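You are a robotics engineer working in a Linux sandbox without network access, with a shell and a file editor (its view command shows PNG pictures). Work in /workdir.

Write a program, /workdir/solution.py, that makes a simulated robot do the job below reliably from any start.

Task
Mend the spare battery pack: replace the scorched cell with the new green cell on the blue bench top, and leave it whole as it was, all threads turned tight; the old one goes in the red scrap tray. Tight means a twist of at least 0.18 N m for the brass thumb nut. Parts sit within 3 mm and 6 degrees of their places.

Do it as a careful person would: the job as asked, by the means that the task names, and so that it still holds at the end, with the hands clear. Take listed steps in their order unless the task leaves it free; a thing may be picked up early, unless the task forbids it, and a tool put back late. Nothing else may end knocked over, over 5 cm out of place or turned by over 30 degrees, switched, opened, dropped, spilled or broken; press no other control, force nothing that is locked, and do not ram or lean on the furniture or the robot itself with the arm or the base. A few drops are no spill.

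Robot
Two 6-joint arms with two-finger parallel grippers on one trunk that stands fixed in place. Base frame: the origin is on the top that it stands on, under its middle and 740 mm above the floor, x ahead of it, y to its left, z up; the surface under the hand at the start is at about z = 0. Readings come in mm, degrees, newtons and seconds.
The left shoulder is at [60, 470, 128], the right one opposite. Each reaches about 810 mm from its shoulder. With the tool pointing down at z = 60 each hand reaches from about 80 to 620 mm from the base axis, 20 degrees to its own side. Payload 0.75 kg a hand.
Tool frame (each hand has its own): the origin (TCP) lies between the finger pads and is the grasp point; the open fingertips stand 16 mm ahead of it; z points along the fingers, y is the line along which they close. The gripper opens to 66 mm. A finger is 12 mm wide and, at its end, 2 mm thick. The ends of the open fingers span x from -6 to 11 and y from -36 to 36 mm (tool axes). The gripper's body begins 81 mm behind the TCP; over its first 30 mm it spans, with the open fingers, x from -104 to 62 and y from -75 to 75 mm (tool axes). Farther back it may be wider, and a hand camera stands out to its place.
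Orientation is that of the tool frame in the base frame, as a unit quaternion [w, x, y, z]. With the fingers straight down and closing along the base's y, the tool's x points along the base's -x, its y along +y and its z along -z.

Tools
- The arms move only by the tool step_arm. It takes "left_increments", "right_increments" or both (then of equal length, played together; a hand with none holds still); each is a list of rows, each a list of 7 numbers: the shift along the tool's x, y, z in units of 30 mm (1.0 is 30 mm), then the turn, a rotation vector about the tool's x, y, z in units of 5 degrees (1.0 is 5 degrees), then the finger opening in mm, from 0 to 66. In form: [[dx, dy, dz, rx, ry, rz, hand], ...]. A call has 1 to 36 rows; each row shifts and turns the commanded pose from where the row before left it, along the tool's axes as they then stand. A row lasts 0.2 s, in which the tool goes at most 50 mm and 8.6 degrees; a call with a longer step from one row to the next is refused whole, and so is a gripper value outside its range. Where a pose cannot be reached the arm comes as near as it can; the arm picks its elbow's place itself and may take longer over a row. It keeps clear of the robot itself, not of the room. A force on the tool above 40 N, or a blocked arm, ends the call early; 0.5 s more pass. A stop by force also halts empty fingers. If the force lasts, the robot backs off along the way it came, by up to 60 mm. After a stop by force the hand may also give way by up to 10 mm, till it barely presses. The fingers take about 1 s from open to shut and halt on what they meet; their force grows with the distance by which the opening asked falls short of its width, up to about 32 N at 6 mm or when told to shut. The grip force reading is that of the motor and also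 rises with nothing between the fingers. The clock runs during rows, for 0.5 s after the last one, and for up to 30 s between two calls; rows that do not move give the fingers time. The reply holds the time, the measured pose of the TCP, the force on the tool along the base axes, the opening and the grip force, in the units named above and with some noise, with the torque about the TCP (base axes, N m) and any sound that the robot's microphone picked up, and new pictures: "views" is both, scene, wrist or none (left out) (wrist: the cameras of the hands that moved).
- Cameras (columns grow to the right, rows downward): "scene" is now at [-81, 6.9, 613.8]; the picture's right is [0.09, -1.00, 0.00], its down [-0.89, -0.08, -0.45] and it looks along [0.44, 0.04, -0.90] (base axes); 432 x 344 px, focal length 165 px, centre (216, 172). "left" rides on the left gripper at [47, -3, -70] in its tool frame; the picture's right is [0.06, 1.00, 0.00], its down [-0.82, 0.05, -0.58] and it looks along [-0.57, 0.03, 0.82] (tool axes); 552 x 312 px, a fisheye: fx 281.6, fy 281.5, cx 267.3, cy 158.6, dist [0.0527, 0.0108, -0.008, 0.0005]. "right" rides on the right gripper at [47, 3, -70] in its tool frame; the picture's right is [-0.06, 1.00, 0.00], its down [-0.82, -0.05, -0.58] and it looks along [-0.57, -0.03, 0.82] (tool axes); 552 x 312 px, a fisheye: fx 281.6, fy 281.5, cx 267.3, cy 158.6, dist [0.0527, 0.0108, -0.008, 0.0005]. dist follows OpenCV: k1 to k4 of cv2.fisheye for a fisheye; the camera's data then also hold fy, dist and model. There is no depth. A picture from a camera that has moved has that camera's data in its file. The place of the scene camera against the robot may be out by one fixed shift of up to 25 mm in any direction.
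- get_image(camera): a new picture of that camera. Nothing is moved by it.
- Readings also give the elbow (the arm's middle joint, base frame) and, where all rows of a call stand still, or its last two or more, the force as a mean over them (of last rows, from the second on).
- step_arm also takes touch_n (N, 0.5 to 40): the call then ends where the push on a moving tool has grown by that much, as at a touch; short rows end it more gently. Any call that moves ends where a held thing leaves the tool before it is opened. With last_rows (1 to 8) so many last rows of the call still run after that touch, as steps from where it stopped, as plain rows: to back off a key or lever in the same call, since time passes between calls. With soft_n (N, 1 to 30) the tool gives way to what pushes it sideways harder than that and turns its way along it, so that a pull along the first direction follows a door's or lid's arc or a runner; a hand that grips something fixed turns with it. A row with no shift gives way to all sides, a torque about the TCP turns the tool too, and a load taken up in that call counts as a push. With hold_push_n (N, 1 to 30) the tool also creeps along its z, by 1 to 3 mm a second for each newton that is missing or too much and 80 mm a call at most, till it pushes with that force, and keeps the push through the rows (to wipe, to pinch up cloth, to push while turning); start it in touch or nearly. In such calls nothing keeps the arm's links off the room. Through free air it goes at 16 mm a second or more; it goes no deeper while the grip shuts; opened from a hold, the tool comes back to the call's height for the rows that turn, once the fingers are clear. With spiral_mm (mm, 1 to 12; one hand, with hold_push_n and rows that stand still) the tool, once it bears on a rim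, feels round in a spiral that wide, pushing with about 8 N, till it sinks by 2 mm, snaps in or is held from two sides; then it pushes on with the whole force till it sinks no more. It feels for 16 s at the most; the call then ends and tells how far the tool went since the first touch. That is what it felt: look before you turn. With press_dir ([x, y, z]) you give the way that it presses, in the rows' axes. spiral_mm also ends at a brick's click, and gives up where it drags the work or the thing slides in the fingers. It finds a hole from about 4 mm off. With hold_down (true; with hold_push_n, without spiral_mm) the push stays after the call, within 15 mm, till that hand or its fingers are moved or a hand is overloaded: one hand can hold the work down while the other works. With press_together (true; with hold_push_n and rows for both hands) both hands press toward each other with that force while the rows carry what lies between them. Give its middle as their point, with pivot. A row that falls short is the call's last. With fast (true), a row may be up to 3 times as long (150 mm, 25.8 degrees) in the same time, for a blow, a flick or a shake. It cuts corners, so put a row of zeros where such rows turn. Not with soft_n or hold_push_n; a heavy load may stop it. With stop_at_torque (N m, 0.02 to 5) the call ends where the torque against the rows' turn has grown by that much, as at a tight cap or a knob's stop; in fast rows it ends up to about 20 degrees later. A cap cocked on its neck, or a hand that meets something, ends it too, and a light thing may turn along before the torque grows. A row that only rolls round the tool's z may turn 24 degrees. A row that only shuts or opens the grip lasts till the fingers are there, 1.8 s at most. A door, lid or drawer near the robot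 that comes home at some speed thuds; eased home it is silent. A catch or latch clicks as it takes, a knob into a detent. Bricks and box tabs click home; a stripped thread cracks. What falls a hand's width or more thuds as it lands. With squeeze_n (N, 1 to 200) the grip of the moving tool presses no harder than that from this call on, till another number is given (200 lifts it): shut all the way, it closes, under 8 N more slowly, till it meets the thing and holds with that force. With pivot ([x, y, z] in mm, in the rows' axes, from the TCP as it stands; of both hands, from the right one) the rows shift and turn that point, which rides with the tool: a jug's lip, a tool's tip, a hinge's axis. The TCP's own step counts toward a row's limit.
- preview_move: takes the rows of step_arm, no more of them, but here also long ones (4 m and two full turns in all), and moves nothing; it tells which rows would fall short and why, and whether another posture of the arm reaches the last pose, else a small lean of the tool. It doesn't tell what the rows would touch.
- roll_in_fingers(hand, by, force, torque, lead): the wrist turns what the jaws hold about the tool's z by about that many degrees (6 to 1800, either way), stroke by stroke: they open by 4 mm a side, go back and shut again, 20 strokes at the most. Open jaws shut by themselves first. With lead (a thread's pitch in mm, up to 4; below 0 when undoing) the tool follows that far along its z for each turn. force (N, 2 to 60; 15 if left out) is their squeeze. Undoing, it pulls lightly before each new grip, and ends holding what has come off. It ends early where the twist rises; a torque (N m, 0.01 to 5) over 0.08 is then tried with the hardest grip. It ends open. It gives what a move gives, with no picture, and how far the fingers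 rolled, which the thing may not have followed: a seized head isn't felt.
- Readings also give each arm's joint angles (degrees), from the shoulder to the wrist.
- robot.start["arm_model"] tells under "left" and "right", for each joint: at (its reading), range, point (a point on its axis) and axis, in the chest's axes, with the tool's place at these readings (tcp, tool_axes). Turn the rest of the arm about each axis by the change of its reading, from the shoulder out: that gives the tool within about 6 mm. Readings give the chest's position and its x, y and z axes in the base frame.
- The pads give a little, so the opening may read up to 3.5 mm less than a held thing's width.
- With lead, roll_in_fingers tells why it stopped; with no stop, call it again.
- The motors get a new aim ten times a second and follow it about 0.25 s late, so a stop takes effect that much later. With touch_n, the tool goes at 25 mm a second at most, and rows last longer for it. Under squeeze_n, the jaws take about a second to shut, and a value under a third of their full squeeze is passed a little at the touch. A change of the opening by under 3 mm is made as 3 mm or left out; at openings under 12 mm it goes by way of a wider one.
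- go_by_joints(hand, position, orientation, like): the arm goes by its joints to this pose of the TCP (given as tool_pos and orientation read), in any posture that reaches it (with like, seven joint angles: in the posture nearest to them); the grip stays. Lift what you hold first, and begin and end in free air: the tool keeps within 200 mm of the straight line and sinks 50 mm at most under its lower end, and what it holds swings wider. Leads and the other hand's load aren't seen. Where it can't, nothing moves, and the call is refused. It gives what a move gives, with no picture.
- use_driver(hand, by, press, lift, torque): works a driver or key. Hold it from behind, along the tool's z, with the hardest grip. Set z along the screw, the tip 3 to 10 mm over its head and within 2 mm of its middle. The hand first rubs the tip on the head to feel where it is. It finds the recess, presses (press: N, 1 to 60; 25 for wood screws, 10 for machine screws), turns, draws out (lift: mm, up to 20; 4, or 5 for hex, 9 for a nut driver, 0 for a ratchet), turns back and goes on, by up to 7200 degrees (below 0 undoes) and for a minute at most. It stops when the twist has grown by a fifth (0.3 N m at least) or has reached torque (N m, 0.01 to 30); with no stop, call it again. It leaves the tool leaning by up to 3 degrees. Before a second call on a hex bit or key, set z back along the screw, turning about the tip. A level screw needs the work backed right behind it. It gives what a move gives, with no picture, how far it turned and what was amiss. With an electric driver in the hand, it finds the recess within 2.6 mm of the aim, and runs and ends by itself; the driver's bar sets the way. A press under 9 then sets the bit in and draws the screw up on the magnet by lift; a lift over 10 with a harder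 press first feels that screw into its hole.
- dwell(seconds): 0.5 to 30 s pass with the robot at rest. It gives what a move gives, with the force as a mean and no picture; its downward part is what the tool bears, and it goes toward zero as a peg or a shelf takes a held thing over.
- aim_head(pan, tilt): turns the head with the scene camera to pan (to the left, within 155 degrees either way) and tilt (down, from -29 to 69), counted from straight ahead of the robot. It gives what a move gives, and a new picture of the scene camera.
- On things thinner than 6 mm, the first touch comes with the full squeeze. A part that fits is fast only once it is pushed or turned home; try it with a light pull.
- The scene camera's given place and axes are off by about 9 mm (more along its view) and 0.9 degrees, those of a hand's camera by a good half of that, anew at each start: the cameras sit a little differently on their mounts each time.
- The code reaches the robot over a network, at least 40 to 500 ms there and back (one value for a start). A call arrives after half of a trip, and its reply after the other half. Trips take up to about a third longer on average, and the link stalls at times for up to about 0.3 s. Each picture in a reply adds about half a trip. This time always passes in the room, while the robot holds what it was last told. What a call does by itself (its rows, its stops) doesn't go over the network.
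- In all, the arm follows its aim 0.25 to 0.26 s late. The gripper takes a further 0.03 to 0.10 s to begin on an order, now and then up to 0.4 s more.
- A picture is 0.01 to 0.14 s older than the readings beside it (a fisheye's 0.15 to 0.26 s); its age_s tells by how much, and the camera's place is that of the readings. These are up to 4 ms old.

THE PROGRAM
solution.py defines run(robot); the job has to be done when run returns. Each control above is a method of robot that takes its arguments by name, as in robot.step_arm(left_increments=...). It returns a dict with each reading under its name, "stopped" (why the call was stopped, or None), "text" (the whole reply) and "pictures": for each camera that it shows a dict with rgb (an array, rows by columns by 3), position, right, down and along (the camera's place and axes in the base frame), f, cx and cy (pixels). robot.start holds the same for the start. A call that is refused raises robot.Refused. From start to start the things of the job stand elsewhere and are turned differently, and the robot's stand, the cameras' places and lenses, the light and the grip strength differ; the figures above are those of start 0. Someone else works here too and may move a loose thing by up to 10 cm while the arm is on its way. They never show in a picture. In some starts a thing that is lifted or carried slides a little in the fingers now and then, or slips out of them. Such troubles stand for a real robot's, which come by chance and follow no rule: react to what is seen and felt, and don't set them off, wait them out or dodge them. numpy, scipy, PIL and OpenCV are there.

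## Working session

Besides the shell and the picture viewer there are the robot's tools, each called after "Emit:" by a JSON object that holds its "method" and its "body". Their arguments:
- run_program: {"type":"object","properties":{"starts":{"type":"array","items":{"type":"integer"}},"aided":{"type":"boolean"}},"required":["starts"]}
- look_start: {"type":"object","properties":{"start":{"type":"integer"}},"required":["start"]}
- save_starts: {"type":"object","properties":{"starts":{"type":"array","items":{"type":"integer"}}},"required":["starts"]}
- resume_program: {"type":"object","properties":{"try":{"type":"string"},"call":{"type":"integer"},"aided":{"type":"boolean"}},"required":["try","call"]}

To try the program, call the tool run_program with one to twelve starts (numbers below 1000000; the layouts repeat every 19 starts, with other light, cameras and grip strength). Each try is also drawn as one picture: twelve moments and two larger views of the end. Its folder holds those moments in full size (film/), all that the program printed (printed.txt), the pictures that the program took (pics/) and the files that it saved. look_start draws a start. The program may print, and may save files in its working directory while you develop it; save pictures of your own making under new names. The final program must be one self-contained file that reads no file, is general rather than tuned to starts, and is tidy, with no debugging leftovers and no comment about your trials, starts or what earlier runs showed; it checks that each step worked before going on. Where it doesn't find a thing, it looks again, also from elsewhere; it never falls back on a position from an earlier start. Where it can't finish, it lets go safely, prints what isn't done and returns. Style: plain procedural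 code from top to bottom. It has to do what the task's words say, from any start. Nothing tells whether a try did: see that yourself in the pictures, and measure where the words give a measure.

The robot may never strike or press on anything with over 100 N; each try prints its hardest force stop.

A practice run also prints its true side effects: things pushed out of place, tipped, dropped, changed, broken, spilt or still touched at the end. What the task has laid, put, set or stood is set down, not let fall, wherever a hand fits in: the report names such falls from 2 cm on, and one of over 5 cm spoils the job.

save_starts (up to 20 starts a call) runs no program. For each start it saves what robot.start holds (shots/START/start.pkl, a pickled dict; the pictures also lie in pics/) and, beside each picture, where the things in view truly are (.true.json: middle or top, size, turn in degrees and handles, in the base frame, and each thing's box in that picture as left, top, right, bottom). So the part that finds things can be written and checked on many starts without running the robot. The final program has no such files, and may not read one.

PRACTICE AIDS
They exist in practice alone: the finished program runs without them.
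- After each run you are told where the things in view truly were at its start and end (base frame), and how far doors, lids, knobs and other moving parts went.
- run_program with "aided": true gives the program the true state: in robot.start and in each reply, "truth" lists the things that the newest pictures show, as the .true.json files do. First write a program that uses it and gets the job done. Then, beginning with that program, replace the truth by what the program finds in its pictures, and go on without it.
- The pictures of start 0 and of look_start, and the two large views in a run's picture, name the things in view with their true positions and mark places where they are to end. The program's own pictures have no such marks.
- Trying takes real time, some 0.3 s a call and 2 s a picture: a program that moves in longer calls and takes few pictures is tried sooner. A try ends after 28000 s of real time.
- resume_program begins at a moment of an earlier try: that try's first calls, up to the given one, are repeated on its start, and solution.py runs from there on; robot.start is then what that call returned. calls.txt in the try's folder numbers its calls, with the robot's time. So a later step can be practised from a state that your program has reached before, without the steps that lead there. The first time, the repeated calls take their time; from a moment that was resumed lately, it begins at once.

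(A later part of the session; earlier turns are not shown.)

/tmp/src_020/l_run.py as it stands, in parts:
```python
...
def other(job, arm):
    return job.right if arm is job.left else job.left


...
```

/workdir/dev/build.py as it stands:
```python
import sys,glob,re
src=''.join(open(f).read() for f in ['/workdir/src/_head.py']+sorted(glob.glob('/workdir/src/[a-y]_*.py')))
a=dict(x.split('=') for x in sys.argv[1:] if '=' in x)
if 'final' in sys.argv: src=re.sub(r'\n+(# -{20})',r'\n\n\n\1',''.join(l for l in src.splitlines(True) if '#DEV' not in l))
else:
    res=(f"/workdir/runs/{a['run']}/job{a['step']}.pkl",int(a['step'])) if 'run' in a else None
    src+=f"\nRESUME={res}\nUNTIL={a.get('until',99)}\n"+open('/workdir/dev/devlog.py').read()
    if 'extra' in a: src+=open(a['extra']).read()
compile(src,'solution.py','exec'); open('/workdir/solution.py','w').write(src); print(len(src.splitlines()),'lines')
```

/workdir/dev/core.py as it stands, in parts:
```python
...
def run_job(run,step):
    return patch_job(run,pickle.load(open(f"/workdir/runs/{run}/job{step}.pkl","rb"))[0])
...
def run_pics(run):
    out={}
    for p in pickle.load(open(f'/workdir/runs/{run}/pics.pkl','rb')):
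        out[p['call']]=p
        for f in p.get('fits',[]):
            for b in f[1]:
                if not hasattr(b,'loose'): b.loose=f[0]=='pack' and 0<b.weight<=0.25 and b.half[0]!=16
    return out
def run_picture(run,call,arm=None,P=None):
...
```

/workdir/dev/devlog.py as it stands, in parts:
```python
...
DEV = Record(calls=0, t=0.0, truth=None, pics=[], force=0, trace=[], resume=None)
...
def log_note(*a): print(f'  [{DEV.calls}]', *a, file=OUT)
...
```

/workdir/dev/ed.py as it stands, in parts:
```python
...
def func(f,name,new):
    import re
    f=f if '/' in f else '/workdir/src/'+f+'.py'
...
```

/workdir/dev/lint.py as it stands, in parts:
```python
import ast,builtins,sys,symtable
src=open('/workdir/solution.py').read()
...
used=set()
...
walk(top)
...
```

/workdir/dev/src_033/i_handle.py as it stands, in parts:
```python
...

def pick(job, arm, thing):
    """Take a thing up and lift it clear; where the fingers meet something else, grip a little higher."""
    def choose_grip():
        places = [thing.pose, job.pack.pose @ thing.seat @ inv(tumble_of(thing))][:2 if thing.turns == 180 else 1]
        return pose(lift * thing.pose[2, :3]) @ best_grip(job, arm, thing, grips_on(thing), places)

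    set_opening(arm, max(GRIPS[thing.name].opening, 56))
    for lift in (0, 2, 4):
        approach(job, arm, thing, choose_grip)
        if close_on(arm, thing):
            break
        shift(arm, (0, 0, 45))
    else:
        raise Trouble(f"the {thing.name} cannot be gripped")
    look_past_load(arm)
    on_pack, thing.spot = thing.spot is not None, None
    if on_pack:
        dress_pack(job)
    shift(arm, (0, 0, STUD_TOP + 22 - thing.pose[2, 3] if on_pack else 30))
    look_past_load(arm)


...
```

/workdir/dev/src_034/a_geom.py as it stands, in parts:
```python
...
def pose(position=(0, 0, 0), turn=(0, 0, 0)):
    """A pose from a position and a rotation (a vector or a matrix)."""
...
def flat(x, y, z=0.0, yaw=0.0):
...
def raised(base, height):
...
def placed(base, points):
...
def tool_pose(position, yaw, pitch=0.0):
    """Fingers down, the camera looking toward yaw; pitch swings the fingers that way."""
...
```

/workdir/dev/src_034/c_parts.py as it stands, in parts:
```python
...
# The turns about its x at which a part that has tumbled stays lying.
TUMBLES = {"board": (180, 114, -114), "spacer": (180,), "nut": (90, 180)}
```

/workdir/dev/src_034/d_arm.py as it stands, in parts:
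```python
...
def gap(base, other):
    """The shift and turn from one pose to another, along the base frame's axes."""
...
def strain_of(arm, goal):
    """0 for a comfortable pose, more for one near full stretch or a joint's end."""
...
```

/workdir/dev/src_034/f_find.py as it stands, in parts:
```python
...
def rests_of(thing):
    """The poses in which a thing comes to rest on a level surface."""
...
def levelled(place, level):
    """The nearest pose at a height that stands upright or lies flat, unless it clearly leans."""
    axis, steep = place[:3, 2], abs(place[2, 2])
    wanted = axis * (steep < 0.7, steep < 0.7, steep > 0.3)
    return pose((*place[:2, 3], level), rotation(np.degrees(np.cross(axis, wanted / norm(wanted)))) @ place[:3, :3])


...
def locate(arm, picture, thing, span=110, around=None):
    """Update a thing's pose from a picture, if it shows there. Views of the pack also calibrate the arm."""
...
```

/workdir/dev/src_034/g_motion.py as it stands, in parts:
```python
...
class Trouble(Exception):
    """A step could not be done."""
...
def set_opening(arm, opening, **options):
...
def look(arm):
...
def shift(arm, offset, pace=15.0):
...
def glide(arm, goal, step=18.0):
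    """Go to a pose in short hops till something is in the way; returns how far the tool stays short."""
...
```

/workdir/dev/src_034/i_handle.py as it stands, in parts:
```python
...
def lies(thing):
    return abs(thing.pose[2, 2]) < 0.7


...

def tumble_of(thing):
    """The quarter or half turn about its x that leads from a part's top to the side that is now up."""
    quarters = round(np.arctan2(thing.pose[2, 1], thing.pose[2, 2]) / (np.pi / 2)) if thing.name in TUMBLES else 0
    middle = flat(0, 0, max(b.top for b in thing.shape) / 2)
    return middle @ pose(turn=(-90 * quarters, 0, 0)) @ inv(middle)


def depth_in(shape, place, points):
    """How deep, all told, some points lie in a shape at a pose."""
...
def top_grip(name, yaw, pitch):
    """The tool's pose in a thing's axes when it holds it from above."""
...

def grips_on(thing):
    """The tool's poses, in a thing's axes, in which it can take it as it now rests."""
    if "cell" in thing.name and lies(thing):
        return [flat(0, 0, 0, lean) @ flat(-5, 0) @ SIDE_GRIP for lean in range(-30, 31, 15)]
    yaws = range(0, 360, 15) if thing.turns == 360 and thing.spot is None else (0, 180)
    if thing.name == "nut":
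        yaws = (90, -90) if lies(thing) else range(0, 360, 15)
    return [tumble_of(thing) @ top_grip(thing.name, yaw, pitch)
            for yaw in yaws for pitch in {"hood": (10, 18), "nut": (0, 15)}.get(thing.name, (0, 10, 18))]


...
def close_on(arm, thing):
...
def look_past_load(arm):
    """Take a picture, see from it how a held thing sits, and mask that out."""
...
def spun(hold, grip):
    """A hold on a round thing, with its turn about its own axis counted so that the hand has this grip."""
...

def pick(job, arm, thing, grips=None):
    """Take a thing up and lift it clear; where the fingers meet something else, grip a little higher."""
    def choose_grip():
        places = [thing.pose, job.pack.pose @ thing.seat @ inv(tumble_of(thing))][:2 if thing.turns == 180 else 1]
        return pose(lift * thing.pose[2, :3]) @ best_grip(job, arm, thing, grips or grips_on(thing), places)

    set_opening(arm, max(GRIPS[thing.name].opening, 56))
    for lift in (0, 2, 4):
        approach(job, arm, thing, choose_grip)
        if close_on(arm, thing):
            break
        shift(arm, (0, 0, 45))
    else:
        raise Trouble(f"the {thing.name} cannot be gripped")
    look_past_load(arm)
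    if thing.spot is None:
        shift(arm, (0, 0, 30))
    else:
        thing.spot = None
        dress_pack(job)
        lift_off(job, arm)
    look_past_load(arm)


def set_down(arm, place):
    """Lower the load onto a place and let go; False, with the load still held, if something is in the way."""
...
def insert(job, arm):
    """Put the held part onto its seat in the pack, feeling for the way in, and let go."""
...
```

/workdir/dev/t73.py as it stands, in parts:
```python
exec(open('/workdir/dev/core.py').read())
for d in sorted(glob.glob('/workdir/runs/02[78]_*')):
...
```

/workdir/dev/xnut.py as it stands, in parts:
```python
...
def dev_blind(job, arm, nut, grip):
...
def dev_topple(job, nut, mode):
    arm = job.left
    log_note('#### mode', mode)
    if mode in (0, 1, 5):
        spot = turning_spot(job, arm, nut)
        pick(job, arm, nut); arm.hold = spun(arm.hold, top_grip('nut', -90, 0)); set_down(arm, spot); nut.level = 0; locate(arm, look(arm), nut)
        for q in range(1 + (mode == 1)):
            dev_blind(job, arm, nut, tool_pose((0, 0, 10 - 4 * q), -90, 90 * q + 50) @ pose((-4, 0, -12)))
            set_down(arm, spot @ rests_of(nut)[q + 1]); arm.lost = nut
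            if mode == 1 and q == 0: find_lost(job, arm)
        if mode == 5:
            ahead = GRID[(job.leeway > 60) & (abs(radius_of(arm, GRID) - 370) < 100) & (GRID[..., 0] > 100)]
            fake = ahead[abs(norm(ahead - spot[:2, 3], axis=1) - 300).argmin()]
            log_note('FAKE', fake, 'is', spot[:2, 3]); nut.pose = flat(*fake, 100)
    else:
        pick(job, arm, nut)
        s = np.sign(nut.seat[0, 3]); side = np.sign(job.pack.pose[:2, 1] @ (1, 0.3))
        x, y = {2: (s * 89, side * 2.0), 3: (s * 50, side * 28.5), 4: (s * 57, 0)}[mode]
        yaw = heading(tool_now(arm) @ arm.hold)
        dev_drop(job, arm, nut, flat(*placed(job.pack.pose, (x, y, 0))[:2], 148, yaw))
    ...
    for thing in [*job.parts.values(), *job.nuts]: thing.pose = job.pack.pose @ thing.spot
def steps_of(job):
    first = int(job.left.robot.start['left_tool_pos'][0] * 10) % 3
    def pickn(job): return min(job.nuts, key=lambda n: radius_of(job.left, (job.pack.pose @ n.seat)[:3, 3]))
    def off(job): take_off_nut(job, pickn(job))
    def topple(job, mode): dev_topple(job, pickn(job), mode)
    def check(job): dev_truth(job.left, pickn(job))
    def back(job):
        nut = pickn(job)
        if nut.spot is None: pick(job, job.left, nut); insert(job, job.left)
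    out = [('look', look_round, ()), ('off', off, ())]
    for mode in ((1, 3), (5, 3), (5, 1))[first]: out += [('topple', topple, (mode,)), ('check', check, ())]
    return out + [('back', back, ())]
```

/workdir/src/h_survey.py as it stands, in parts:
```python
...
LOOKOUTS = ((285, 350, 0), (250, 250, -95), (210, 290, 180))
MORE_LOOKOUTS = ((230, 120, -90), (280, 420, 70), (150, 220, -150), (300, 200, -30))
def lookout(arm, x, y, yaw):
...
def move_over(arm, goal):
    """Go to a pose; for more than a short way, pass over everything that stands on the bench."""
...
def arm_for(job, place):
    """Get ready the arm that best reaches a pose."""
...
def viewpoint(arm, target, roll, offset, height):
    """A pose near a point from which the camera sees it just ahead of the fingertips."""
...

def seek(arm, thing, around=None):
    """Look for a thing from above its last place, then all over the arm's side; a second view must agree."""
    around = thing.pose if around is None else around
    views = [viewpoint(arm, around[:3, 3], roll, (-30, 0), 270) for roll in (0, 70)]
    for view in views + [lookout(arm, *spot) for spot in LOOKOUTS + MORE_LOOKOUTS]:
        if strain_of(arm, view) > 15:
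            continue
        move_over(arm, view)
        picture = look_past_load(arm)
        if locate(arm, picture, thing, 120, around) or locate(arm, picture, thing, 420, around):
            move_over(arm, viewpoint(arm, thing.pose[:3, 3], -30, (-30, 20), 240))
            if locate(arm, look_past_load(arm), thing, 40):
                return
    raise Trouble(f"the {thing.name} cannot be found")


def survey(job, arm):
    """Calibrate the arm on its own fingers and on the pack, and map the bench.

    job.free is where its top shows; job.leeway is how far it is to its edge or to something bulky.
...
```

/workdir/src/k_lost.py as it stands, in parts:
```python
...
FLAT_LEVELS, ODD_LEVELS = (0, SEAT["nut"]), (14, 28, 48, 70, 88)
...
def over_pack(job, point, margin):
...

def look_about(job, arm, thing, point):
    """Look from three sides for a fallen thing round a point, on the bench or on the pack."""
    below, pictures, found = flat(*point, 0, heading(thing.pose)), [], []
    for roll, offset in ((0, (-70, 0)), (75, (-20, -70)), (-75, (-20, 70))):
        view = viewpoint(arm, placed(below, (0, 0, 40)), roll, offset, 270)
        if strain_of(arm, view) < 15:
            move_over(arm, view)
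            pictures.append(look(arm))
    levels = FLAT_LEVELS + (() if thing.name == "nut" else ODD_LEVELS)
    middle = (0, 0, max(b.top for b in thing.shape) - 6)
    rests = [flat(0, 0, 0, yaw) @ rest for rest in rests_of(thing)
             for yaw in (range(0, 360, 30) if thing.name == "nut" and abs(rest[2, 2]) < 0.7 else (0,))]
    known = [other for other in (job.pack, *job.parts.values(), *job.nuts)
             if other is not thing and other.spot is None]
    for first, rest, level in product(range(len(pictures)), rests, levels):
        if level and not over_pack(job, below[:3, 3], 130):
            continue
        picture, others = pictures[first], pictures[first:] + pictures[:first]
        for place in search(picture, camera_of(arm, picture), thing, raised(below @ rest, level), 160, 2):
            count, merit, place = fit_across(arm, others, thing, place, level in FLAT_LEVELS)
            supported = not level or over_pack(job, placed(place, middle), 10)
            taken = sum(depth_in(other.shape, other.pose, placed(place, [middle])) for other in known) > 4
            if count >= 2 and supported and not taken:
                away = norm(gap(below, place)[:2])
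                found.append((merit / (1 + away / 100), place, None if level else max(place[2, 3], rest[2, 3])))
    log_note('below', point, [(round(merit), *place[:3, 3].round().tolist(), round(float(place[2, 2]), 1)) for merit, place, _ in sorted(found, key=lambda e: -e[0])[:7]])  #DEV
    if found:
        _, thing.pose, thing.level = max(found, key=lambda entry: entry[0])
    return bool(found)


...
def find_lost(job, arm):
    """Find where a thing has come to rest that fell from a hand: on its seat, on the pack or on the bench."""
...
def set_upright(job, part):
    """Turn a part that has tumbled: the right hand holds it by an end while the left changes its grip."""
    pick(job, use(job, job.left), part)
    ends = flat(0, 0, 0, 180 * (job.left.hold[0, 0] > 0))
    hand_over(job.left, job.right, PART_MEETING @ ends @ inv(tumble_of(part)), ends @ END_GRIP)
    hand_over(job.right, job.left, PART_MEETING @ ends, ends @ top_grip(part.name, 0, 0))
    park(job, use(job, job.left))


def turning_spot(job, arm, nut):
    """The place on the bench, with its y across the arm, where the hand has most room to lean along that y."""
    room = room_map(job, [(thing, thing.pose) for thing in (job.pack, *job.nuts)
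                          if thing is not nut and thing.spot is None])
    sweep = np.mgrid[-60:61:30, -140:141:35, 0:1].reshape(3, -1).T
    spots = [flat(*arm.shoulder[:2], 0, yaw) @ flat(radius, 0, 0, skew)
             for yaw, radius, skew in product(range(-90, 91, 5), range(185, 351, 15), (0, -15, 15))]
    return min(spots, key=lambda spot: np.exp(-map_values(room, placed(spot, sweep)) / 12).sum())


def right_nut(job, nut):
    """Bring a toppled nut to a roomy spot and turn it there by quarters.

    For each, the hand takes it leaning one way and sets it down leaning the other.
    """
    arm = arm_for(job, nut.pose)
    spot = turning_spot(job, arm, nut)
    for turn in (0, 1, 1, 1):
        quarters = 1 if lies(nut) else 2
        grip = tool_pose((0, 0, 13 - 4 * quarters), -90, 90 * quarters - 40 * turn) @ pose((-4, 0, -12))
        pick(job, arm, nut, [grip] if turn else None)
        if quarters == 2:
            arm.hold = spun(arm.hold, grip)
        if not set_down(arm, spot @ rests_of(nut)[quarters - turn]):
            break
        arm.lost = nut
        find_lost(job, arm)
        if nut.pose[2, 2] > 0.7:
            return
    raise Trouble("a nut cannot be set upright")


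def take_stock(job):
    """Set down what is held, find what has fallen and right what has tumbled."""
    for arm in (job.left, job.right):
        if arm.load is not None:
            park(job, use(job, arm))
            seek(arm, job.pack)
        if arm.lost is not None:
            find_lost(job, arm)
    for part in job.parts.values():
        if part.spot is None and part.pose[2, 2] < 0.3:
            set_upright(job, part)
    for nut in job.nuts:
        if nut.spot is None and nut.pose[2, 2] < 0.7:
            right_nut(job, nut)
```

```bash
cd /workdir; python3 - <<'E'
import sys; sys.path.insert(0,'/workdir/dev'); from ed import *
sub('src/c_parts.py','"nut": (90, 180)}','"nut": (40, 90, 180)}\n\n# The cosine of the lean up to which a thing counts as standing.\nUPRIGHT = 0.85')
sub('src/f_find.py','(steep < 0.7, steep < 0.7, steep > 0.3)','(steep < UPRIGHT, steep < UPRIGHT, steep > 0.3)')
sub('src/i_handle.py','return abs(thing.pose[2, 2]) < 0.7','return abs(thing.pose[2, 2]) < UPRIGHT')
func('src/i_handle.py','tumble_of','''def tumble_of(thing):
    """The turn about its x that leads from a part's top to the side that is now up."""
    step = 45 if thing.name == "nut" else 90
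    steps = round(np.degrees(np.arctan2(thing.pose[2, 1], thing.pose[2, 2])) / step) if thing.name in TUMBLES else 0
    middle = flat(0, 0, max(b.top for b in thing.shape) / 2)
    return middle @ pose(turn=(-step * steps, 0, 0)) @ inv(middle)
''')
sub('src/i_handle.py','def pick(job, arm, thing, grips=None):','def pick(job, arm, thing):')
sub('src/i_handle.py','grips or grips_on(thing)','grips_on(thing)')
func('src/h_survey.py','seek','''def seek(arm, thing, around=None):
    """Look for a thing from above its last place, then all over the arm's side; a second view must agree."""
    last = thing.pose
    around = last if around is None else around
    views = [viewpoint(arm, around[:3, 3], roll, (-30, 0), 270) for roll in (0, 70)]
    for view in views + [lookout(arm, *spot) for spot in LOOKOUTS + MORE_LOOKOUTS]:
        if strain_of(arm, view) > 15:
            continue
        move_over(arm, view)
        picture = look_past_load(arm)
        if locate(arm, picture, thing, 120, around) or locate(arm, picture, thing, 420, around):
            move_over(arm, viewpoint(arm, thing.pose[:3, 3], -30, (-30, 20), 240))
            if locate(arm, look_past_load(arm), thing, 40):
                return
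            thing.pose = last
    if thing.seat is not None and last is not None:
        arm.lost = thing
    raise Trouble(f"the {thing.name} cannot be found")
''')
sub('src/k_lost.py','''    middle = (0, 0, max(b.top for b in thing.shape) - 6)
''','')
sub('src/k_lost.py','abs(rest[2, 2]) < 0.7 else','abs(rest[2, 2]) < UPRIGHT else')
sub('src/k_lost.py','''    known = [other for other in (job.pack, *job.parts.values(), *job.nuts)
             if other is not thing and other.spot is None]
''','')
sub('src/k_lost.py','''            supported = not level or over_pack(job, placed(place, middle), 10)
            taken = sum(depth_in(other.shape, other.pose, placed(place, [middle])) for other in known) > 4
            if count >= 2 and supported and not taken:
''','''            middle = placed(place, (0, 0, max(b.top for b in thing.shape) - 6))
            if count >= 2 and (not level or over_pack(job, middle, 10)) and not taken(job, thing, middle):
''')
sub('src/k_lost.py','''def look_about(job''','''def taken(job, thing, point):
    """Is something else known to be at this point, so that the thing cannot be?"""
    for nut in job.nuts:
        place = nut.pose if nut.spot is None else job.pack.pose @ nut.spot
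        if thing.name == "nut" and nut is not thing and norm(placed(place, (0, 0, 10)) - point) < 22:
            return True
    return sum(depth_in(other.shape, other.pose, [point]) for other in (job.pack, *job.parts.values())
               if other is not thing and other.spot is None) > 4


def look_about(job''')
sub('src/k_lost.py','''@ flat(radius, 0, 0, skew)
             for yaw, radius, skew in product(range(-90, 91, 5), range(185, 351, 15), (0, -15, 15))]''','''@ flat(radius + 2 * abs(skew), 0, 0, skew)
             for yaw, radius, skew in product(range(-90, 91, 5), range(200, 351, 15), (0, -15, 15))]''')
func('src/k_lost.py','right_nut','''def right_nut(job, nut):
    """Bring a toppled nut to a roomy spot and turn it there, by a quarter at most each time.

    The hand takes it leaning one way and sets it down leaning the other.
    """
    arm = arm_for(job, nut.pose)
    spot, rests = turning_spot(job, arm, nut), dict(zip((0, *TUMBLES["nut"]), rests_of(nut)))
    for attempt in range(5):
        tilt = max(rests, key=lambda angle: rests[angle][2, :3] @ nut.pose[2, :3])
        if not tilt:
            return
        turn = min(tilt, 90) if attempt else 0
        grip = tool_pose((0, 0, 8.5), -90, tilt - 0.45 * turn) @ pose((-4, 0, -12))
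        if turn:
            set_opening(arm, 56.0)
            move_over(arm, raised(nut.pose @ grip, 45))
            glide(arm, nut.pose @ grip)
            if not close_on(arm, nut):
                break
            shift(arm, (0, 0, 30))
        else:
            pick(job, arm, nut)
            arm.hold = spun(arm.hold, grip) if tilt == 180 else arm.hold
        if not set_down(arm, spot @ rests[tilt - turn]):
            break
        arm.lost = nut
        find_lost(job, arm)
    raise Trouble("a nut cannot be set upright")
''')
sub('src/k_lost.py','nut.pose[2, 2] < 0.7:\n            right_nut','nut.pose[2, 2] < UPRIGHT:\n            right_nut')
E
grep -n "0\.7\b" src/*.py | cut -c1-150; cat src/a_geom.py
```

```text
src/b_edges.py:6:PLAY = np.array([0.7, 0.7, 0.4])
src/b_edges.py:135:    crosswise = abs(directions[:, 0]) < 0.7
src/b_edges.py:177:    crosswise = clear & (abs(directions[:, 0]) < 0.7)
src/e_vision.py:20:    rgb = cv2.GaussianBlur(np.asarray(rgb, np.float32), (0, 0), max(0.7, 0.7 * float(arm.balance[1])))
src/e_vision.py:23:    bench = (cool - warm > 0.2) & (abs(warm + 0.22) < 0.22) & (cool < 0.4) & (light > -0.7)
src/f_find.py:112:    fit.merit = fit.support * (0.7 + max(fit.colour, 0))
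src/f_find.py:176:    fits = [attempt(0.7 ** 2 * np.eye(6))]
src/f_find.py:180:        loose = np.diag([1.2, 0.7, 1.2, 0.7, swing, 0.7]) ** 2 + 5 ** 2 * np.outer(down, down)
src/i_handle.py:7:FEELS = ((0, 0, 0), (0, 0, 0), (1.3, 0, 0), (-1.3, 0, 0), (0, 1.3, 0), (0, -1.3, 0), (0, 0, 0.7), (0, 0, -0.7),
src/i_handle.py:14:        arm.doubt[12:, 12:] += np.diag([1.5, 1.5, 0, 0, 0, 0.7]) ** 2
src/j_nuts.py:72:        turn_nut(job, arm, nut, nut.spot[2, 3] - NUT_REST - 0.7)
src/j_nuts.py:82:    approach(job, arm, nut, lambda: rolled_grip(arm, nut, np.dot(roll_range(arm, nut), (0.3, 0.7))))
# ------------------------------------------------------------------ geometry
# Poses are 4 x 4 matrices in millimetres; angles are in degrees.

def rotation(vector):
    return cv2.Rodrigues(np.radians(np.asarray(vector, float)))[0]


def rotation_vector(matrix):
    return Rotation.from_matrix(matrix[:3, :3]).as_rotvec(degrees=True)


def pose(position=(0, 0, 0), turn=(0, 0, 0)):
    """A pose from a position and a rotation (a vector or a matrix)."""
    result = np.eye(4)
    result[:3, :3] = turn if np.ndim(turn) == 2 else rotation(turn)
    result[:3, 3] = position
    return result


def flat(x, y, z=0.0, yaw=0.0):
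    return pose((x, y, z), (0, 0, yaw))


def nudged(base, step):
    """The pose after a shift and a turn (six numbers) along its own axes."""
    return base @ pose(step[:3], step[3:])


def difference(base, other):
    """The six numbers that nudge base onto other."""
    between = inv(base) @ other
    return np.r_[between[:3, 3], rotation_vector(between)]


def raised(base, height):
    return flat(0, 0, height) @ base


def placed(base, points):
    return np.asarray(points, float) @ base[:3, :3].T + base[:3, 3]


def heading(base):
    return np.degrees(np.arctan2(base[1, 0], base[0, 0]))


def wrapped(angle):
    return (angle + 180) % 360 - 180


def tool_pose(position, yaw, pitch=0.0):
    """Fingers down, the camera looking toward yaw; pitch swings the fingers that way."""
    return flat(*position, yaw) @ pose(turn=(0, 180 - pitch, 0))


def squared(matrix):
    left, _, right = np.linalg.svd(np.array(matrix, float))
    return left @ right
```

```bash
cd /workdir; python3 - <<'E'
import sys; sys.path.insert(0,'/workdir/dev'); from ed import *
sub('dev/xnut.py','if mode in (0, 1, 5):','''if mode == 6:
        spot = turning_spot(job, arm, nut)
        pick(job, arm, nut); arm.hold = spun(arm.hold, top_grip('nut', -90, 0)); set_down(arm, spot); nut.level = 0; locate(arm, look(arm), nut)
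        dev_blind(job, arm, nut, tool_pose((0, 0, 10), -90, 22) @ pose((-4, 0, -12)))
        set_down(arm, spot @ flat(0, 0, 0, 15) @ pose((0, 0, -0.5), (3, 0, 0)) @ rests_of(nut)[1]); arm.lost = nut
    elif mode in (0, 1, 5):''')
sub('dev/xnut.py','spot @ rests_of(nut)[q + 1]','spot @ rests_of(nut)[q + 2]')
sub('dev/xnut.py','((1, 3), (5, 3), (5, 1))','((6, 1), (5, 3), (5, 6))')
sub('dev/xnut.py','''def steps_of(job):''','''real_find = find_lost
def find_lost(job, arm):
    thing = arm.lost; real_find(job, arm)
    log_note('TRUTH', [(t.get('centre'),t.get('tilt')) for t in (DEV.truth or []) if 'nut' in t.get('name', '')], 'mine', placed(thing.pose, (0, 0, 8)), thing.pose[2, 2].round(2))
def steps_of(job):''')
E
python3 dev/build.py extra=dev/xnut.py; python3 dev/lint.py; awk 'length>120' src/*.py | grep -v '#DEV'
python3 - <<'E'
exec(open('/workdir/dev/core.py').read())
import time
def replay(run,calls,point,step):
    global look, move_over, strain_of
    job=run_job(run,step); P=run_pics(run); arm=job.left
    pics=[run_picture(run,c,arm,P)[1] for c in calls]
    it=iter(pics); look=lambda arm: next(it); move_over=lambda *a:None
    nut=[n for n in job.nuts if n.spot is None][0]
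    global log_note; log_note=print
    t=time.time(); look_about(job,arm,nut,np.array(point,float)); print(time.time()-t)
replay('035_start1000',(277,279,281),(220,160),5)
replay('035_start1000',(309,311,313),(248,312),5)
replay('035_start1002',(125,127,129),(205,215),3)
replay('035_start117',(133,135,137),(95,180),3)
replay('035_start1009',(233,235,237),(145,185),3)
replay('035_start1006',(155,157,159),(290,469),3)
replay('035_start1004',(125,127,129),(77,270),3)
replay('035_start1010',(356,358,360),(187,171),5)
E
```

```text
2042 lines
unused local along in visible_edges
unused local brightness in calibrate_mount
unused local score in search
unused local loose in locate_load
unused local plan in footprint
unused local vacant in dress_pack
unused ['RESUME', 'os']
long lines [1941, 1947, 1948, 1950, 1953, 1955, 1956, 1967, 1979, 1985, 1993, 2004, 2009, 2030]
below [220. 160.] [(252, 229.0, 178.0, 3.0, 0.8), (249, 229.0, 178.0, 3.0, 0.8), (249, 229.0, 178.0, 3.0, 0.8), (237, 228.0, 176.0, 3.0, 0.8), (229, 229.0, 177.0, 3.0, 0.8), (228, 228.0, 177.0, 3.0, 0.8), (168, 223.0, 176.0, 13.0, 0.0)]
17.22053050994873
below [248. 312.] [(259, 248.0, 310.0, 2.0, 0.8), (258, 247.0, 309.0, 3.0, 0.8), (255, 248.0, 310.0, 3.0, 0.8), (218, 248.0, 308.0, 3.0, 0.8), (210, 249.0, 309.0, 4.0, 0.8), (198, 249.0, 309.0, 3.0, 0.8), (166, 245.0, 310.0, 4.0, 0.8)]
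36.76928663253784
below [205. 215.] []
27.843754529953003
below [ 95. 180.] []
28.305280923843384
below [145. 185.] []
38.79194235801697
below [290. 469.] [(217, 290.0, 469.0, 15.0, -1.0), (213, 291.0, 468.0, 15.0, -1.0), (212, 291.0, 468.0, -5.0, 1.0), (209, 290.0, 468.0, 15.0, -1.0), (175, 291.0, 469.0, -3.0, 1.0), (171, 290.0, 468.0, -3.0, 1.0), (136, 296.0, 471.0, -0.0, 0.8)]
17.431427717208862Traceback (most recent call last):
  File "<stdin>", line 17, in <module>
  File "<stdin>", line 6, in replay
  File "<string>", line 46, in run_picture
KeyError: 125
```

```bash
cd /workdir; python3 - <<'E'
import sys; sys.path.insert(0,'/workdir/dev'); from ed import *
sub('src/k_lost.py','''                away = norm(gap(below, place)[:2])
                found.append((merit / (1 + away / 100), place, None if level else max(place[2, 3], rest[2, 3])))
''','''                away, sunk = norm(gap(below, place)[:2]), (level + rest[2, 3] - place[2, 3]) * (level in FLAT_LEVELS)
                merit /= 1 + away / 100 + (sunk / 10) ** 2
                found.append((merit, place, None if level else max(place[2, 3], rest[2, 3])))
''')
E
python3 dev/build.py extra=dev/xnut.py;  awk 'length>120' src/*.py | grep -v '#DEV'; sed -n 1,170p src/k_lost.py | tail -145
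```

```text
2043 lines
        fit = fit_edges(picture, lambda eye: visible_edges(thing.shape, eye), lambda step: nudged(relative, step),
                        state, doubt + np.diag([1, 1, 1, 0.3, 0.3, 0.3]), reaches=WIDE_REACHES)
        if rated(picture, thing.shape, fit, nudged(relative, fit.state)).good:
            state, doubt = fit.state, fit.covariance
            merits.append(fit.merit)
    return len(merits), sum(merits), nudged(place, state)


def over_pack(job, point, margin):
    return (abs(placed(inv(job.pack.pose), point)[:2]) < BASE[0].half + margin).all()


def taken(job, thing, point):
    """Is something else known to be at this point, so that the thing cannot be?"""
    for nut in job.nuts:
        place = nut.pose if nut.spot is None else job.pack.pose @ nut.spot
        if thing.name == "nut" and nut is not thing and norm(placed(place, (0, 0, 10)) - point) < 22:
            return True
    return sum(depth_in(other.shape, other.pose, [point]) for other in (job.pack, *job.parts.values())
               if other is not thing and other.spot is None) > 4


def look_about(job, arm, thing, point):
    """Look from three sides for a fallen thing round a point, on the bench or on the pack."""
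    below, pictures, found = flat(*point, 0, heading(thing.pose)), [], []
    for roll, offset in ((0, (-70, 0)), (75, (-20, -70)), (-75, (-20, 70))):
        view = viewpoint(arm, placed(below, (0, 0, 40)), roll, offset, 270)
        if strain_of(arm, view) < 15:
            move_over(arm, view)
            pictures.append(look(arm))
    levels = FLAT_LEVELS + (() if thing.name == "nut" else ODD_LEVELS)
    rests = [flat(0, 0, 0, yaw) @ rest for rest in rests_of(thing)
             for yaw in (range(0, 360, 30) if thing.name == "nut" and abs(rest[2, 2]) < UPRIGHT else (0,))]
    for first, rest, level in product(range(len(pictures)), rests, levels):
        if level and not over_pack(job, below[:3, 3], 130):
            continue
        picture, others = pictures[first], pictures[first:] + pictures[:first]
        for place in search(picture, camera_of(arm, picture), thing, raised(below @ rest, level), 160, 2):
            count, merit, place = fit_across(arm, others, thing, place, level in FLAT_LEVELS)
            middle = placed(place, (0, 0, max(b.top for b in thing.shape) - 6))
            if count >= 2 and (not level or over_pack(job, middle, 10)) and not taken(job, thing, middle):
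                away, sunk = norm(gap(below, place)[:2]), (level + rest[2, 3] - place[2, 3]) * (level in FLAT_LEVELS)
                merit /= 1 + away / 100 + (sunk / 10) ** 2
                found.append((merit, place, None if level else max(place[2, 3], rest[2, 3])))
    log_note('below', point, [(round(merit), *place[:3, 3].round().tolist(), round(float(place[2, 2]), 1)) for merit, place, _ in sorted(found, key=lambda e: -e[0])[:7]])  #DEV
    if found:
        _, thing.pose, thing.level = max(found, key=lambda entry: entry[0])
    return bool(found)


def comb_bench(job, thing):
    """Search the bench for a thing that has rolled away, piece by piece outward from where it was lost."""
    roomy = (radius_of(job.left, GRID) > 230) & (radius_of(job.right, GRID) > 230) & (norm(GRID, axis=2) > 170)
    ahead = GRID[roomy & (job.leeway > 50) & (abs(GRID[..., 0] - 215) < 135)]
    point = thing.pose[:2, 3]
    while len(ahead := ahead[norm(ahead - point, axis=1) > 150]):
        point = ahead[norm(ahead - thing.pose[:2, 3], axis=1).argmin()]
        if look_about(job, arm_for(job, flat(*point)), thing, point):
            return
    raise Trouble(f"the {thing.name} cannot be found")


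def over_seat(job, thing, limit):
    points = key_points(thing)
    offsets = placed(thing.pose, points) - placed(job.pack.pose @ thing.seat, points)
    return norm(offsets[:, :2], axis=1).max() < limit


def find_lost(job, arm):
    """Find where a thing has come to rest that fell from a hand: on its seat, on the pack or on the bench."""
    thing = arm.lost
    set_opening(use(job, arm), 66.0)
    shift(arm, (0, 0, max(top_of(thing) + 60 - tool_now(arm)[2, 3], 1)))
    if not (over_seat(job, thing, 15) and sits_right(job, arm, thing)):
        if not look_about(job, arm, thing, thing.pose[:2, 3]):
            comb_bench(job, thing)
        elif over_seat(job, thing, 7) and not sits_right(job, arm, thing) and thing.name == "nut":
            thing.spot = thing.seat
            dress_pack(job)
    arm.lost = None


def set_upright(job, part):
    """Turn a part that has tumbled: the right hand holds it by an end while the left changes its grip."""
    pick(job, use(job, job.left), part)
    ends = flat(0, 0, 0, 180 * (job.left.hold[0, 0] > 0))
    hand_over(job.left, job.right, PART_MEETING @ ends @ inv(tumble_of(part)), ends @ END_GRIP)
    hand_over(job.right, job.left, PART_MEETING @ ends, ends @ top_grip(part.name, 0, 0))
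    park(job, use(job, job.left))


def turning_spot(job, arm, nut):
    """The place on the bench, with its y across the arm, where the hand has most room to lean along that y."""
    room = room_map(job, [(thing, thing.pose) for thing in (job.pack, *job.nuts)
                          if thing is not nut and thing.spot is None])
    sweep = np.mgrid[-60:61:30, -140:141:35, 0:1].reshape(3, -1).T
    spots = [flat(*arm.shoulder[:2], 0, yaw) @ flat(radius + 2 * abs(skew), 0, 0, skew)
             for yaw, radius, skew in product(range(-90, 91, 5), range(200, 351, 15), (0, -15, 15))]
    return min(spots, key=lambda spot: np.exp(-map_values(room, placed(spot, sweep)) / 12).sum())


def right_nut(job, nut):
    """Bring a toppled nut to a roomy spot and turn it there, by a quarter at most each time.

    The hand takes it leaning one way and sets it down leaning the other.
    """
    arm = arm_for(job, nut.pose)
    spot, rests = turning_spot(job, arm, nut), dict(zip((0, *TUMBLES["nut"]), rests_of(nut)))
    for attempt in range(5):
        tilt = max(rests, key=lambda angle: rests[angle][2, :3] @ nut.pose[2, :3])
        if not tilt:
            return
        turn = min(tilt, 90) if attempt else 0
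        grip = tool_pose((0, 0, 8.5), -90, tilt - 0.45 * turn) @ pose((-4, 0, -12))
        if turn:
            set_opening(arm, 56.0)
            move_over(arm, raised(nut.pose @ grip, 45))
            glide(arm, nut.pose @ grip)
            if not close_on(arm, nut):
                break
            shift(arm, (0, 0, 30))
        else:
            pick(job, arm, nut)
            arm.hold = spun(arm.hold, grip) if tilt == 180 else arm.hold
        if not set_down(arm, spot @ rests[tilt - turn]):
            break
        arm.lost = nut
        find_lost(job, arm)
    raise Trouble("a nut cannot be set upright")


def take_stock(job):
    """Set down what is held, find what has fallen and right what has tumbled."""
    for arm in (job.left, job.right):
        if arm.load is not None:
            park(job, use(job, arm))
            seek(arm, job.pack)
        if arm.lost is not None:
            find_lost(job, arm)
    for part in job.parts.values():
        if part.spot is None and part.pose[2, 2] < 0.3:
            set_upright(job, part)
    for nut in job.nuts:
        if nut.spot is None and nut.pose[2, 2] < UPRIGHT:
            right_nut(job, nut)
```

Emit:
{"method": "run_program", "body": {"starts": [1000,1002,1004,1006,1007,1009,1010,117], "aided": true}}

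```text
start 1000: the program ran to its end; ended at 906 s after 330 calls; force stops 0; side effects: none; picture: runs/036_start1000/film.png
truly, at the start (base frame, mm): battery pack base middle [48.0, 194.0, 63.0], turned -112.0 degrees; green cell middle [102.0, -79.0, 22.0], turned -90.0 degrees; battery pack hood middle [48.0, 194.0, 65.0], turned -112.0 degrees; brass thumb nut middle [82.0, 280.0, 124.0], turned -112.0 degrees; brass thumb nut middle [14.0, 109.0, 124.0], turned -112.0 degrees; scrap top [140.0, -205.0, 4.0], turned -90.0 degrees; safety goggles middle [410.0, -370.0, 37.0], turned -115.0 degrees; bench meter range knob middle [274.0, 529.0, 50.0], turned to 0.0 degrees (shut 0.0, open 180.0); battery leaflet middle [390.0, 28.0, 133.0], turned -96.0 degrees; bench meter middle [395.0, 600.0, 45.0], turned -85.0 degrees; red scrap tray middle [140.0, -205.0, 16.0], turned -90.0 degrees
truly, at the end (base frame, mm): battery pack base middle [48.0, 195.0, 63.0], turned -112.0 degrees; green cell middle [102.0, -79.0, 22.0], turned -90.0 degrees; battery pack hood middle [48.0, 195.0, 65.0], turned -112.0 degrees; brass thumb nut middle [82.0, 280.0, 130.0], turned -112.0 degrees; brass thumb nut middle [14.0, 109.0, 124.0], turned -112.0 degrees; scrap top [140.0, -205.0, 4.0], turned -90.0 degrees; bench meter range knob middle [274.0, 529.0, 50.0], turned to 0.0 degrees (shut 0.0, open 180.0); safety goggles middle [410.0, -370.0, 37.0], turned -115.0 degrees; bench meter middle [395.0, 600.0, 45.0], turned -85.0 degrees; red scrap tray middle [140.0, -205.0, 16.0], turned -90.0 degrees
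truly, parts that move: bench meter range knob turns from 0 (shut) to 180 (open) degrees: 0 at the start, 0 to 0 on the way, 0 at the end
0:0 1:19 2:79 3:123 4:208 5:227 6:300 The pack is mended.
end call 330 t 905.4

start 1002: the program ran to its end; ended at 757 s after 283 calls; force stops 0; side effects: none; picture: runs/036_start1002/film.png
truly, at the start (base frame, mm): battery pack base middle [269.0, 181.0, 63.0], turned -25.0 degrees; green cell middle [302.0, -79.0, 22.0], turned -90.0 degrees; battery pack hood middle [269.0, 181.0, 65.0], turned -25.0 degrees; brass thumb nut middle [185.0, 220.0, 124.0], turned -25.0 degrees; brass thumb nut middle [352.0, 143.0, 124.0], turned -25.0 degrees; scrap top [340.0, -205.0, 4.0], turned -90.0 degrees; red scrap tray middle [340.0, -205.0, 16.0], turned -90.0 degrees; safety goggles middle [610.0, -370.0, 37.0], turned -115.0 degrees
truly, at the end (base frame, mm): battery pack base middle [269.0, 181.0, 63.0], turned -25.0 degrees; green cell middle [302.0, -79.0, 22.0], turned -90.0 degrees; battery pack hood middle [269.0, 181.0, 65.0], turned -25.0 degrees; brass thumb nut middle [185.0, 220.0, 130.0], turned 113.0 degrees; brass thumb nut middle [352.0, 143.0, 124.0], turned -25.0 degrees; scrap top [340.0, -205.0, 4.0], turned -90.0 degrees; red scrap tray middle [340.0, -205.0, 16.0], turned -90.0 degrees; safety goggles middle [610.0, -370.0, 37.0], turned -115.0 degrees; bench meter middle [595.0, 600.0, 45.0], turned -85.0 degrees
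truly, parts that move: bench meter range knob turns from 0 (shut) to 180 (open) degrees: 0 at the start, 0 to 0 on the way, 0 at the end
0:0 1:19 2:79 3:122 4:199 5:242 6:252 The pack is mended.
end call 283 t 756.5

start 1004: the program ran to its end; ended at 1017 s after 424 calls; force stops 1, the hardest at 48 N; side effects: none; picture: runs/036_start1004/film.png
truly, at the start (base frame, mm): battery pack base middle [202.0, 102.0, 63.0], turned -80.0 degrees; green cell middle [152.0, -129.0, 22.0], turned -90.0 degrees; battery pack hood middle [202.0, 102.0, 65.0], turned -80.0 degrees; brass thumb nut middle [185.0, 193.0, 124.0], turned -80.0 degrees; brass thumb nut middle [219.0, 12.0, 124.0], turned -80.0 degrees; scrap top [190.0, -255.0, 4.0], turned -90.0 degrees; battery leaflet middle [411.0, 108.0, 133.0], turned -86.0 degrees; red scrap tray middle [190.0, -255.0, 16.0], turned -90.0 degrees; bench meter range knob middle [324.0, 479.0, 50.0], turned to 0.0 degrees (shut 0.0, open 180.0)
truly, at the end (base frame, mm): battery pack base middle [202.0, 102.0, 63.0], turned -80.0 degrees; green cell middle [152.0, -129.0, 22.0], turned -90.0 degrees; battery pack hood middle [202.0, 102.0, 65.0], turned -80.0 degrees; brass thumb nut middle [185.0, 193.0, 130.0], turned 70.0 degrees; brass thumb nut middle [219.0, 12.0, 124.0], turned -79.0 degrees; scrap top [190.0, -255.0, 4.0], turned -90.0 degrees; bench meter range knob middle [324.0, 479.0, 50.0], turned to 0.0 degrees (shut 0.0, open 180.0); safety goggles middle [460.0, -420.0, 37.0], turned -115.0 degrees; bench meter middle [446.0, 550.0, 45.0], turned -85.0 degrees; red scrap tray middle [190.0, -255.0, 16.0], turned -90.0 degrees; battery leaflet middle [411.0, 108.0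, 133.0], turned -86.0 degrees
truly, parts that move: bench meter range knob turns from 0 (shut) to 180 (open) degrees: 0 at the start, 0 to 0 on the way, 0 at the end
0:0 1:19 2:80 3:122 4:130 Trying again: the left arm is held up on its way.
5:307 6:394 The pack is mended.
end call 424 t 1017.3

start 1006: the program ran to its end; ended at 1351 s after 549 calls; force stops 0; side effects: none; picture: runs/036_start1006/film.png
truly, at the start (base frame, mm): battery pack base middle [160.0, 133.0, 63.0], turned -120.0 degrees; green cell middle [252.0, -129.0, 22.0], turned -90.0 degrees; battery pack hood middle [160.0, 133.0, 65.0], turned -120.0 degrees; brass thumb nut middle [206.0, 213.0, 124.0], turned -120.0 degrees; brass thumb nut middle [113.0, 54.0, 124.0], turned -120.0 degrees; scrap top [290.0, -255.0, 4.0], turned -90.0 degrees; bench meter range knob middle [424.0, 479.0, 50.0], turned to 0.0 degrees (shut 0.0, open 180.0); safety goggles middle [560.0, -420.0, 37.0], turned -115.0 degrees; bench meter middle [545.0, 550.0, 45.0], turned -85.0 degrees; red scrap tray middle [290.0, -255.0, 16.0], turned -90.0 degrees; battery leaflet middle [544.0, 65.0, 133.0], turned -83.0 degrees
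truly, at the end (base frame, mm): battery pack base middle [160.0, 133.0, 63.0], turned -120.0 degrees; green cell middle [252.0, -129.0, 22.0], turned -90.0 degrees; battery pack hood middle [160.0, 133.0, 65.0], turned -120.0 degrees; brass thumb nut middle [206.0, 213.0, 130.0], turned -73.0 degrees; brass thumb nut middle [113.0, 54.0, 124.0], turned -120.0 degrees; scrap top [290.0, -255.0, 4.0], turned -90.0 degrees; bench meter range knob middle [424.0, 479.0, 50.0], turned to 0.0 degrees (shut 0.0, open 180.0); red scrap tray middle [290.0, -255.0, 16.0], turned -90.0 degrees; safety goggles middle [560.0, -420.0, 37.0], turned -115.0 degrees; bench meter middle [545.0, 550.0, 45.0], turned -85.0 degrees
truly, parts that move: bench meter range knob turns from 0 (shut) to 180 (open) degrees: 0 at the start, 0 to 0 on the way, 0 at the end
0:0 1:19 Trying again: the nut slipped out of the left hand.
2:101 3:143 Trying again: the nut slipped out of the left hand.
4:284 5:355 Trying again: the nut slipped out of the left hand.
Trying again: the nut slipped out of the left hand.
6:519 The pack is mended.
end call 549 t 1351.3

start 1007: the program ran to its end; ended at 825 s after 338 calls; force stops 0; side effects: none; picture: runs/036_start1007/film.png
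truly, at the start (base frame, mm): battery pack base middle [175.0, 52.0, 63.0], turned -95.0 degrees; green cell middle [302.0, -79.0, 22.0], turned -90.0 degrees; battery pack hood middle [175.0, 52.0, 65.0], turned -95.0 degrees; brass thumb nut middle [183.0, 144.0, 124.0], turned -95.0 degrees; brass thumb nut middle [166.0, -39.0, 124.0], turned -95.0 degrees; scrap top [340.0, -205.0, 4.0], turned -90.0 degrees; battery leaflet middle [499.0, 217.0, 133.0], turned -82.0 degrees; red scrap tray middle [340.0, -205.0, 16.0], turned -90.0 degrees; bench meter range knob middle [474.0, 529.0, 50.0], turned to 0.0 degrees (shut 0.0, open 180.0)
truly, at the end (base frame, mm): battery pack base middle [175.0, 53.0, 63.0], turned -95.0 degrees; green cell middle [302.0, -79.0, 22.0], turned -90.0 degrees; battery pack hood middle [175.0, 53.0, 65.0], turned -95.0 degrees; brass thumb nut middle [183.0, 144.0, 130.0], turned -90.0 degrees; brass thumb nut middle [166.0, -39.0, 124.0], turned -95.0 degrees; scrap top [340.0, -205.0, 4.0], turned -90.0 degrees; battery leaflet middle [499.0, 217.0, 133.0], turned -82.0 degrees; red scrap tray middle [340.0, -205.0, 16.0], turned -90.0 degrees; safety goggles middle [610.0, -370.0, 37.0], turned -115.0 degrees
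truly, parts that move: bench meter range knob turns from 0 (shut) to 180 (open) degrees: 0 at the start, 0 to 0 on the way, 0 at the end
0:0 1:19 2:79 3:123 4:196 5:214 6:308 The pack is mended.
end call 338 t 825.1

start 1009: the program ran to its end; ended at 1345 s after 508 calls; force stops 0; side effects: none; picture: runs/036_start1009/film.png
truly, at the start (base frame, mm): battery pack base middle [140.0, 156.0, 63.0], turned -15.0 degrees; green cell middle [302.0, -79.0, 22.0], turned -90.0 degrees; battery pack hood middle [140.0, 156.0, 65.0], turned -15.0 degrees; brass thumb nut middle [51.0, 181.0, 124.0], turned -15.0 degrees; brass thumb nut middle [228.0, 132.0, 124.0], turned -15.0 degrees; scrap top [375.0, 38.0, 4.0], turned 11.0 degrees; battery leaflet middle [578.0, 187.0, 133.0], turned -91.0 degrees; safety goggles middle [610.0, -370.0, 37.0], turned -115.0 degrees; red scrap tray middle [375.0, 38.0, 16.0], turned 11.0 degrees
truly, at the end (base frame, mm): battery pack base middle [140.0, 156.0, 63.0], turned -15.0 degrees; green cell middle [302.0, -79.0, 22.0], turned -90.0 degrees; battery pack hood middle [140.0, 156.0, 65.0], turned -15.0 degrees; brass thumb nut middle [51.0, 181.0, 130.0], turned 53.0 degrees; brass thumb nut middle [228.0, 132.0, 124.0], turned -15.0 degrees; scrap top [375.0, 38.0, 4.0], turned 11.0 degrees; bench meter range knob middle [474.0, 529.0, 50.0], turned to 0.0 degrees (shut 0.0, open 180.0); safety goggles middle [610.0, -370.0, 37.0], turned -115.0 degrees; bench meter middle [595.0, 600.0, 45.0], turned -85.0 degrees; battery leaflet middle [578.0, 187.0, 133.0], turned -91.0 degrees
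truly, parts that move: bench meter range knob turns from 0 (shut) to 180 (open) degrees: 0 at the start, 0 to 0 on the way, 0 at the end
0:0 1:19 Trying again: the nut slipped out of the left hand.
2:103 3:145 4:216 Trying again: the nut slipped out of the left hand.
Trying again: the nut slipped out of the left hand.
5:410 6:478 The pack is mended.
end call 508 t 1344.5

start 1010: the program ran to its end; ended at 817 s after 372 calls; force stops 0; side effects: none; picture: runs/036_start1010/film.png
truly, at the start (base frame, mm): battery pack base middle [155.0, 118.0, 63.0], turned -86.0 degrees; green cell middle [202.0, -79.0, 22.0], turned -90.0 degrees; battery pack hood middle [155.0, 118.0, 65.0], turned -86.0 degrees; brass thumb nut middle [149.0, 209.0, 124.0], turned -86.0 degrees; brass thumb nut middle [161.0, 26.0, 124.0], turned -86.0 degrees; scrap top [240.0, -205.0, 4.0], turned -90.0 degrees; bench meter range knob middle [374.0, 529.0, 50.0], turned to 0.0 degrees (shut 0.0, open 180.0); battery leaflet middle [394.0, 236.0, 133.0], turned -104.0 degrees; bench meter middle [495.0, 600.0, 45.0], turned -85.0 degrees; safety goggles middle [510.0, -370.0, 37.0], turned -115.0 degrees; red scrap tray middle [240.0, -205.0, 16.0], turned -90.0 degrees
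truly, at the end (base frame, mm): battery pack base middle [155.0, 118.0, 63.0], turned -86.0 degrees; green cell middle [202.0, -79.0, 22.0], turned -90.0 degrees; battery pack hood middle [155.0, 118.0, 65.0], turned -86.0 degrees; brass thumb nut middle [149.0, 210.0, 130.0], turned -146.0 degrees; brass thumb nut middle [161.0, 26.0, 124.0], turned -86.0 degrees; scrap top [240.0, -205.0, 4.0], turned -90.0 degrees; bench meter range knob middle [374.0, 529.0, 50.0], turned to 0.0 degrees (shut 0.0, open 180.0); battery leaflet middle [394.0, 236.0, 133.0], turned -104.0 degrees; safety goggles middle [510.0, -370.0, 37.0], turned -115.0 degrees; bench meter middle [495.0, 600.0, 45.0], turned -85.0 degrees; red scrap tray middle [240.0, -205.0, 16.0], turned -90.0 degrees
truly, parts that move: bench meter range knob turns from 0 (shut) to 180 (open) degrees: 0 at the start, 0 to 0 on the way, 0 at the end
0:0 1:19 2:79 3:123 4:184 5:253 6:341 The pack is mended.
end call 372 t 816.6

start 117: the program ran to its end; ended at 662 s after 279 calls; force stops 0; side effects: none; picture: runs/036_start117/film.png
truly, at the start (base frame, mm): battery pack base middle [155.0, 118.0, 63.0], turned -86.0 degrees; green cell middle [202.0, -79.0, 22.0], turned -90.0 degrees; battery pack hood middle [155.0, 118.0, 65.0], turned -86.0 degrees; brass thumb nut middle [149.0, 209.0, 124.0], turned -86.0 degrees; brass thumb nut middle [161.0, 26.0, 124.0], turned -86.0 degrees; scrap top [240.0, -205.0, 4.0], turned -90.0 degrees; bench meter range knob middle [374.0, 529.0, 50.0], turned to 0.0 degrees (shut 0.0, open 180.0); battery leaflet middle [394.0, 236.0, 133.0], turned -104.0 degrees; bench meter middle [495.0, 600.0, 45.0], turned -85.0 degrees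; safety goggles middle [510.0, -370.0, 37.0], turned -115.0 degrees; red scrap tray middle [240.0, -205.0, 16.0], turned -90.0 degrees
truly, at the end (base frame, mm): battery pack base middle [155.0, 118.0, 63.0], turned -86.0 degrees; green cell middle [202.0, -79.0, 22.0], turned -90.0 degrees; battery pack hood middle [155.0, 118.0, 65.0], turned -86.0 degrees; brass thumb nut middle [149.0, 210.0, 130.0], turned 17.0 degrees; brass thumb nut middle [161.0, 26.0, 124.0], turned -86.0 degrees; scrap top [240.0, -205.0, 4.0], turned -90.0 degrees; bench meter range knob middle [374.0, 529.0, 50.0], turned to 0.0 degrees (shut 0.0, open 180.0); battery leaflet middle [394.0, 236.0, 133.0], turned -104.0 degrees; safety goggles middle [510.0, -370.0, 37.0], turned -115.0 degrees; bench meter middle [495.0, 600.0, 45.0], turned -85.0 degrees; red scrap tray middle [240.0, -205.0, 16.0], turned -90.0 degrees
truly, parts that move: bench meter range knob turns from 0 (shut) to 180 (open) degrees: 0 at the start, 0 to 0 on the way, 0 at the end
0:0 1:19 2:80 3:122 4:197 5:240 6:248 The pack is mended.
end call 279 t 662.3
```

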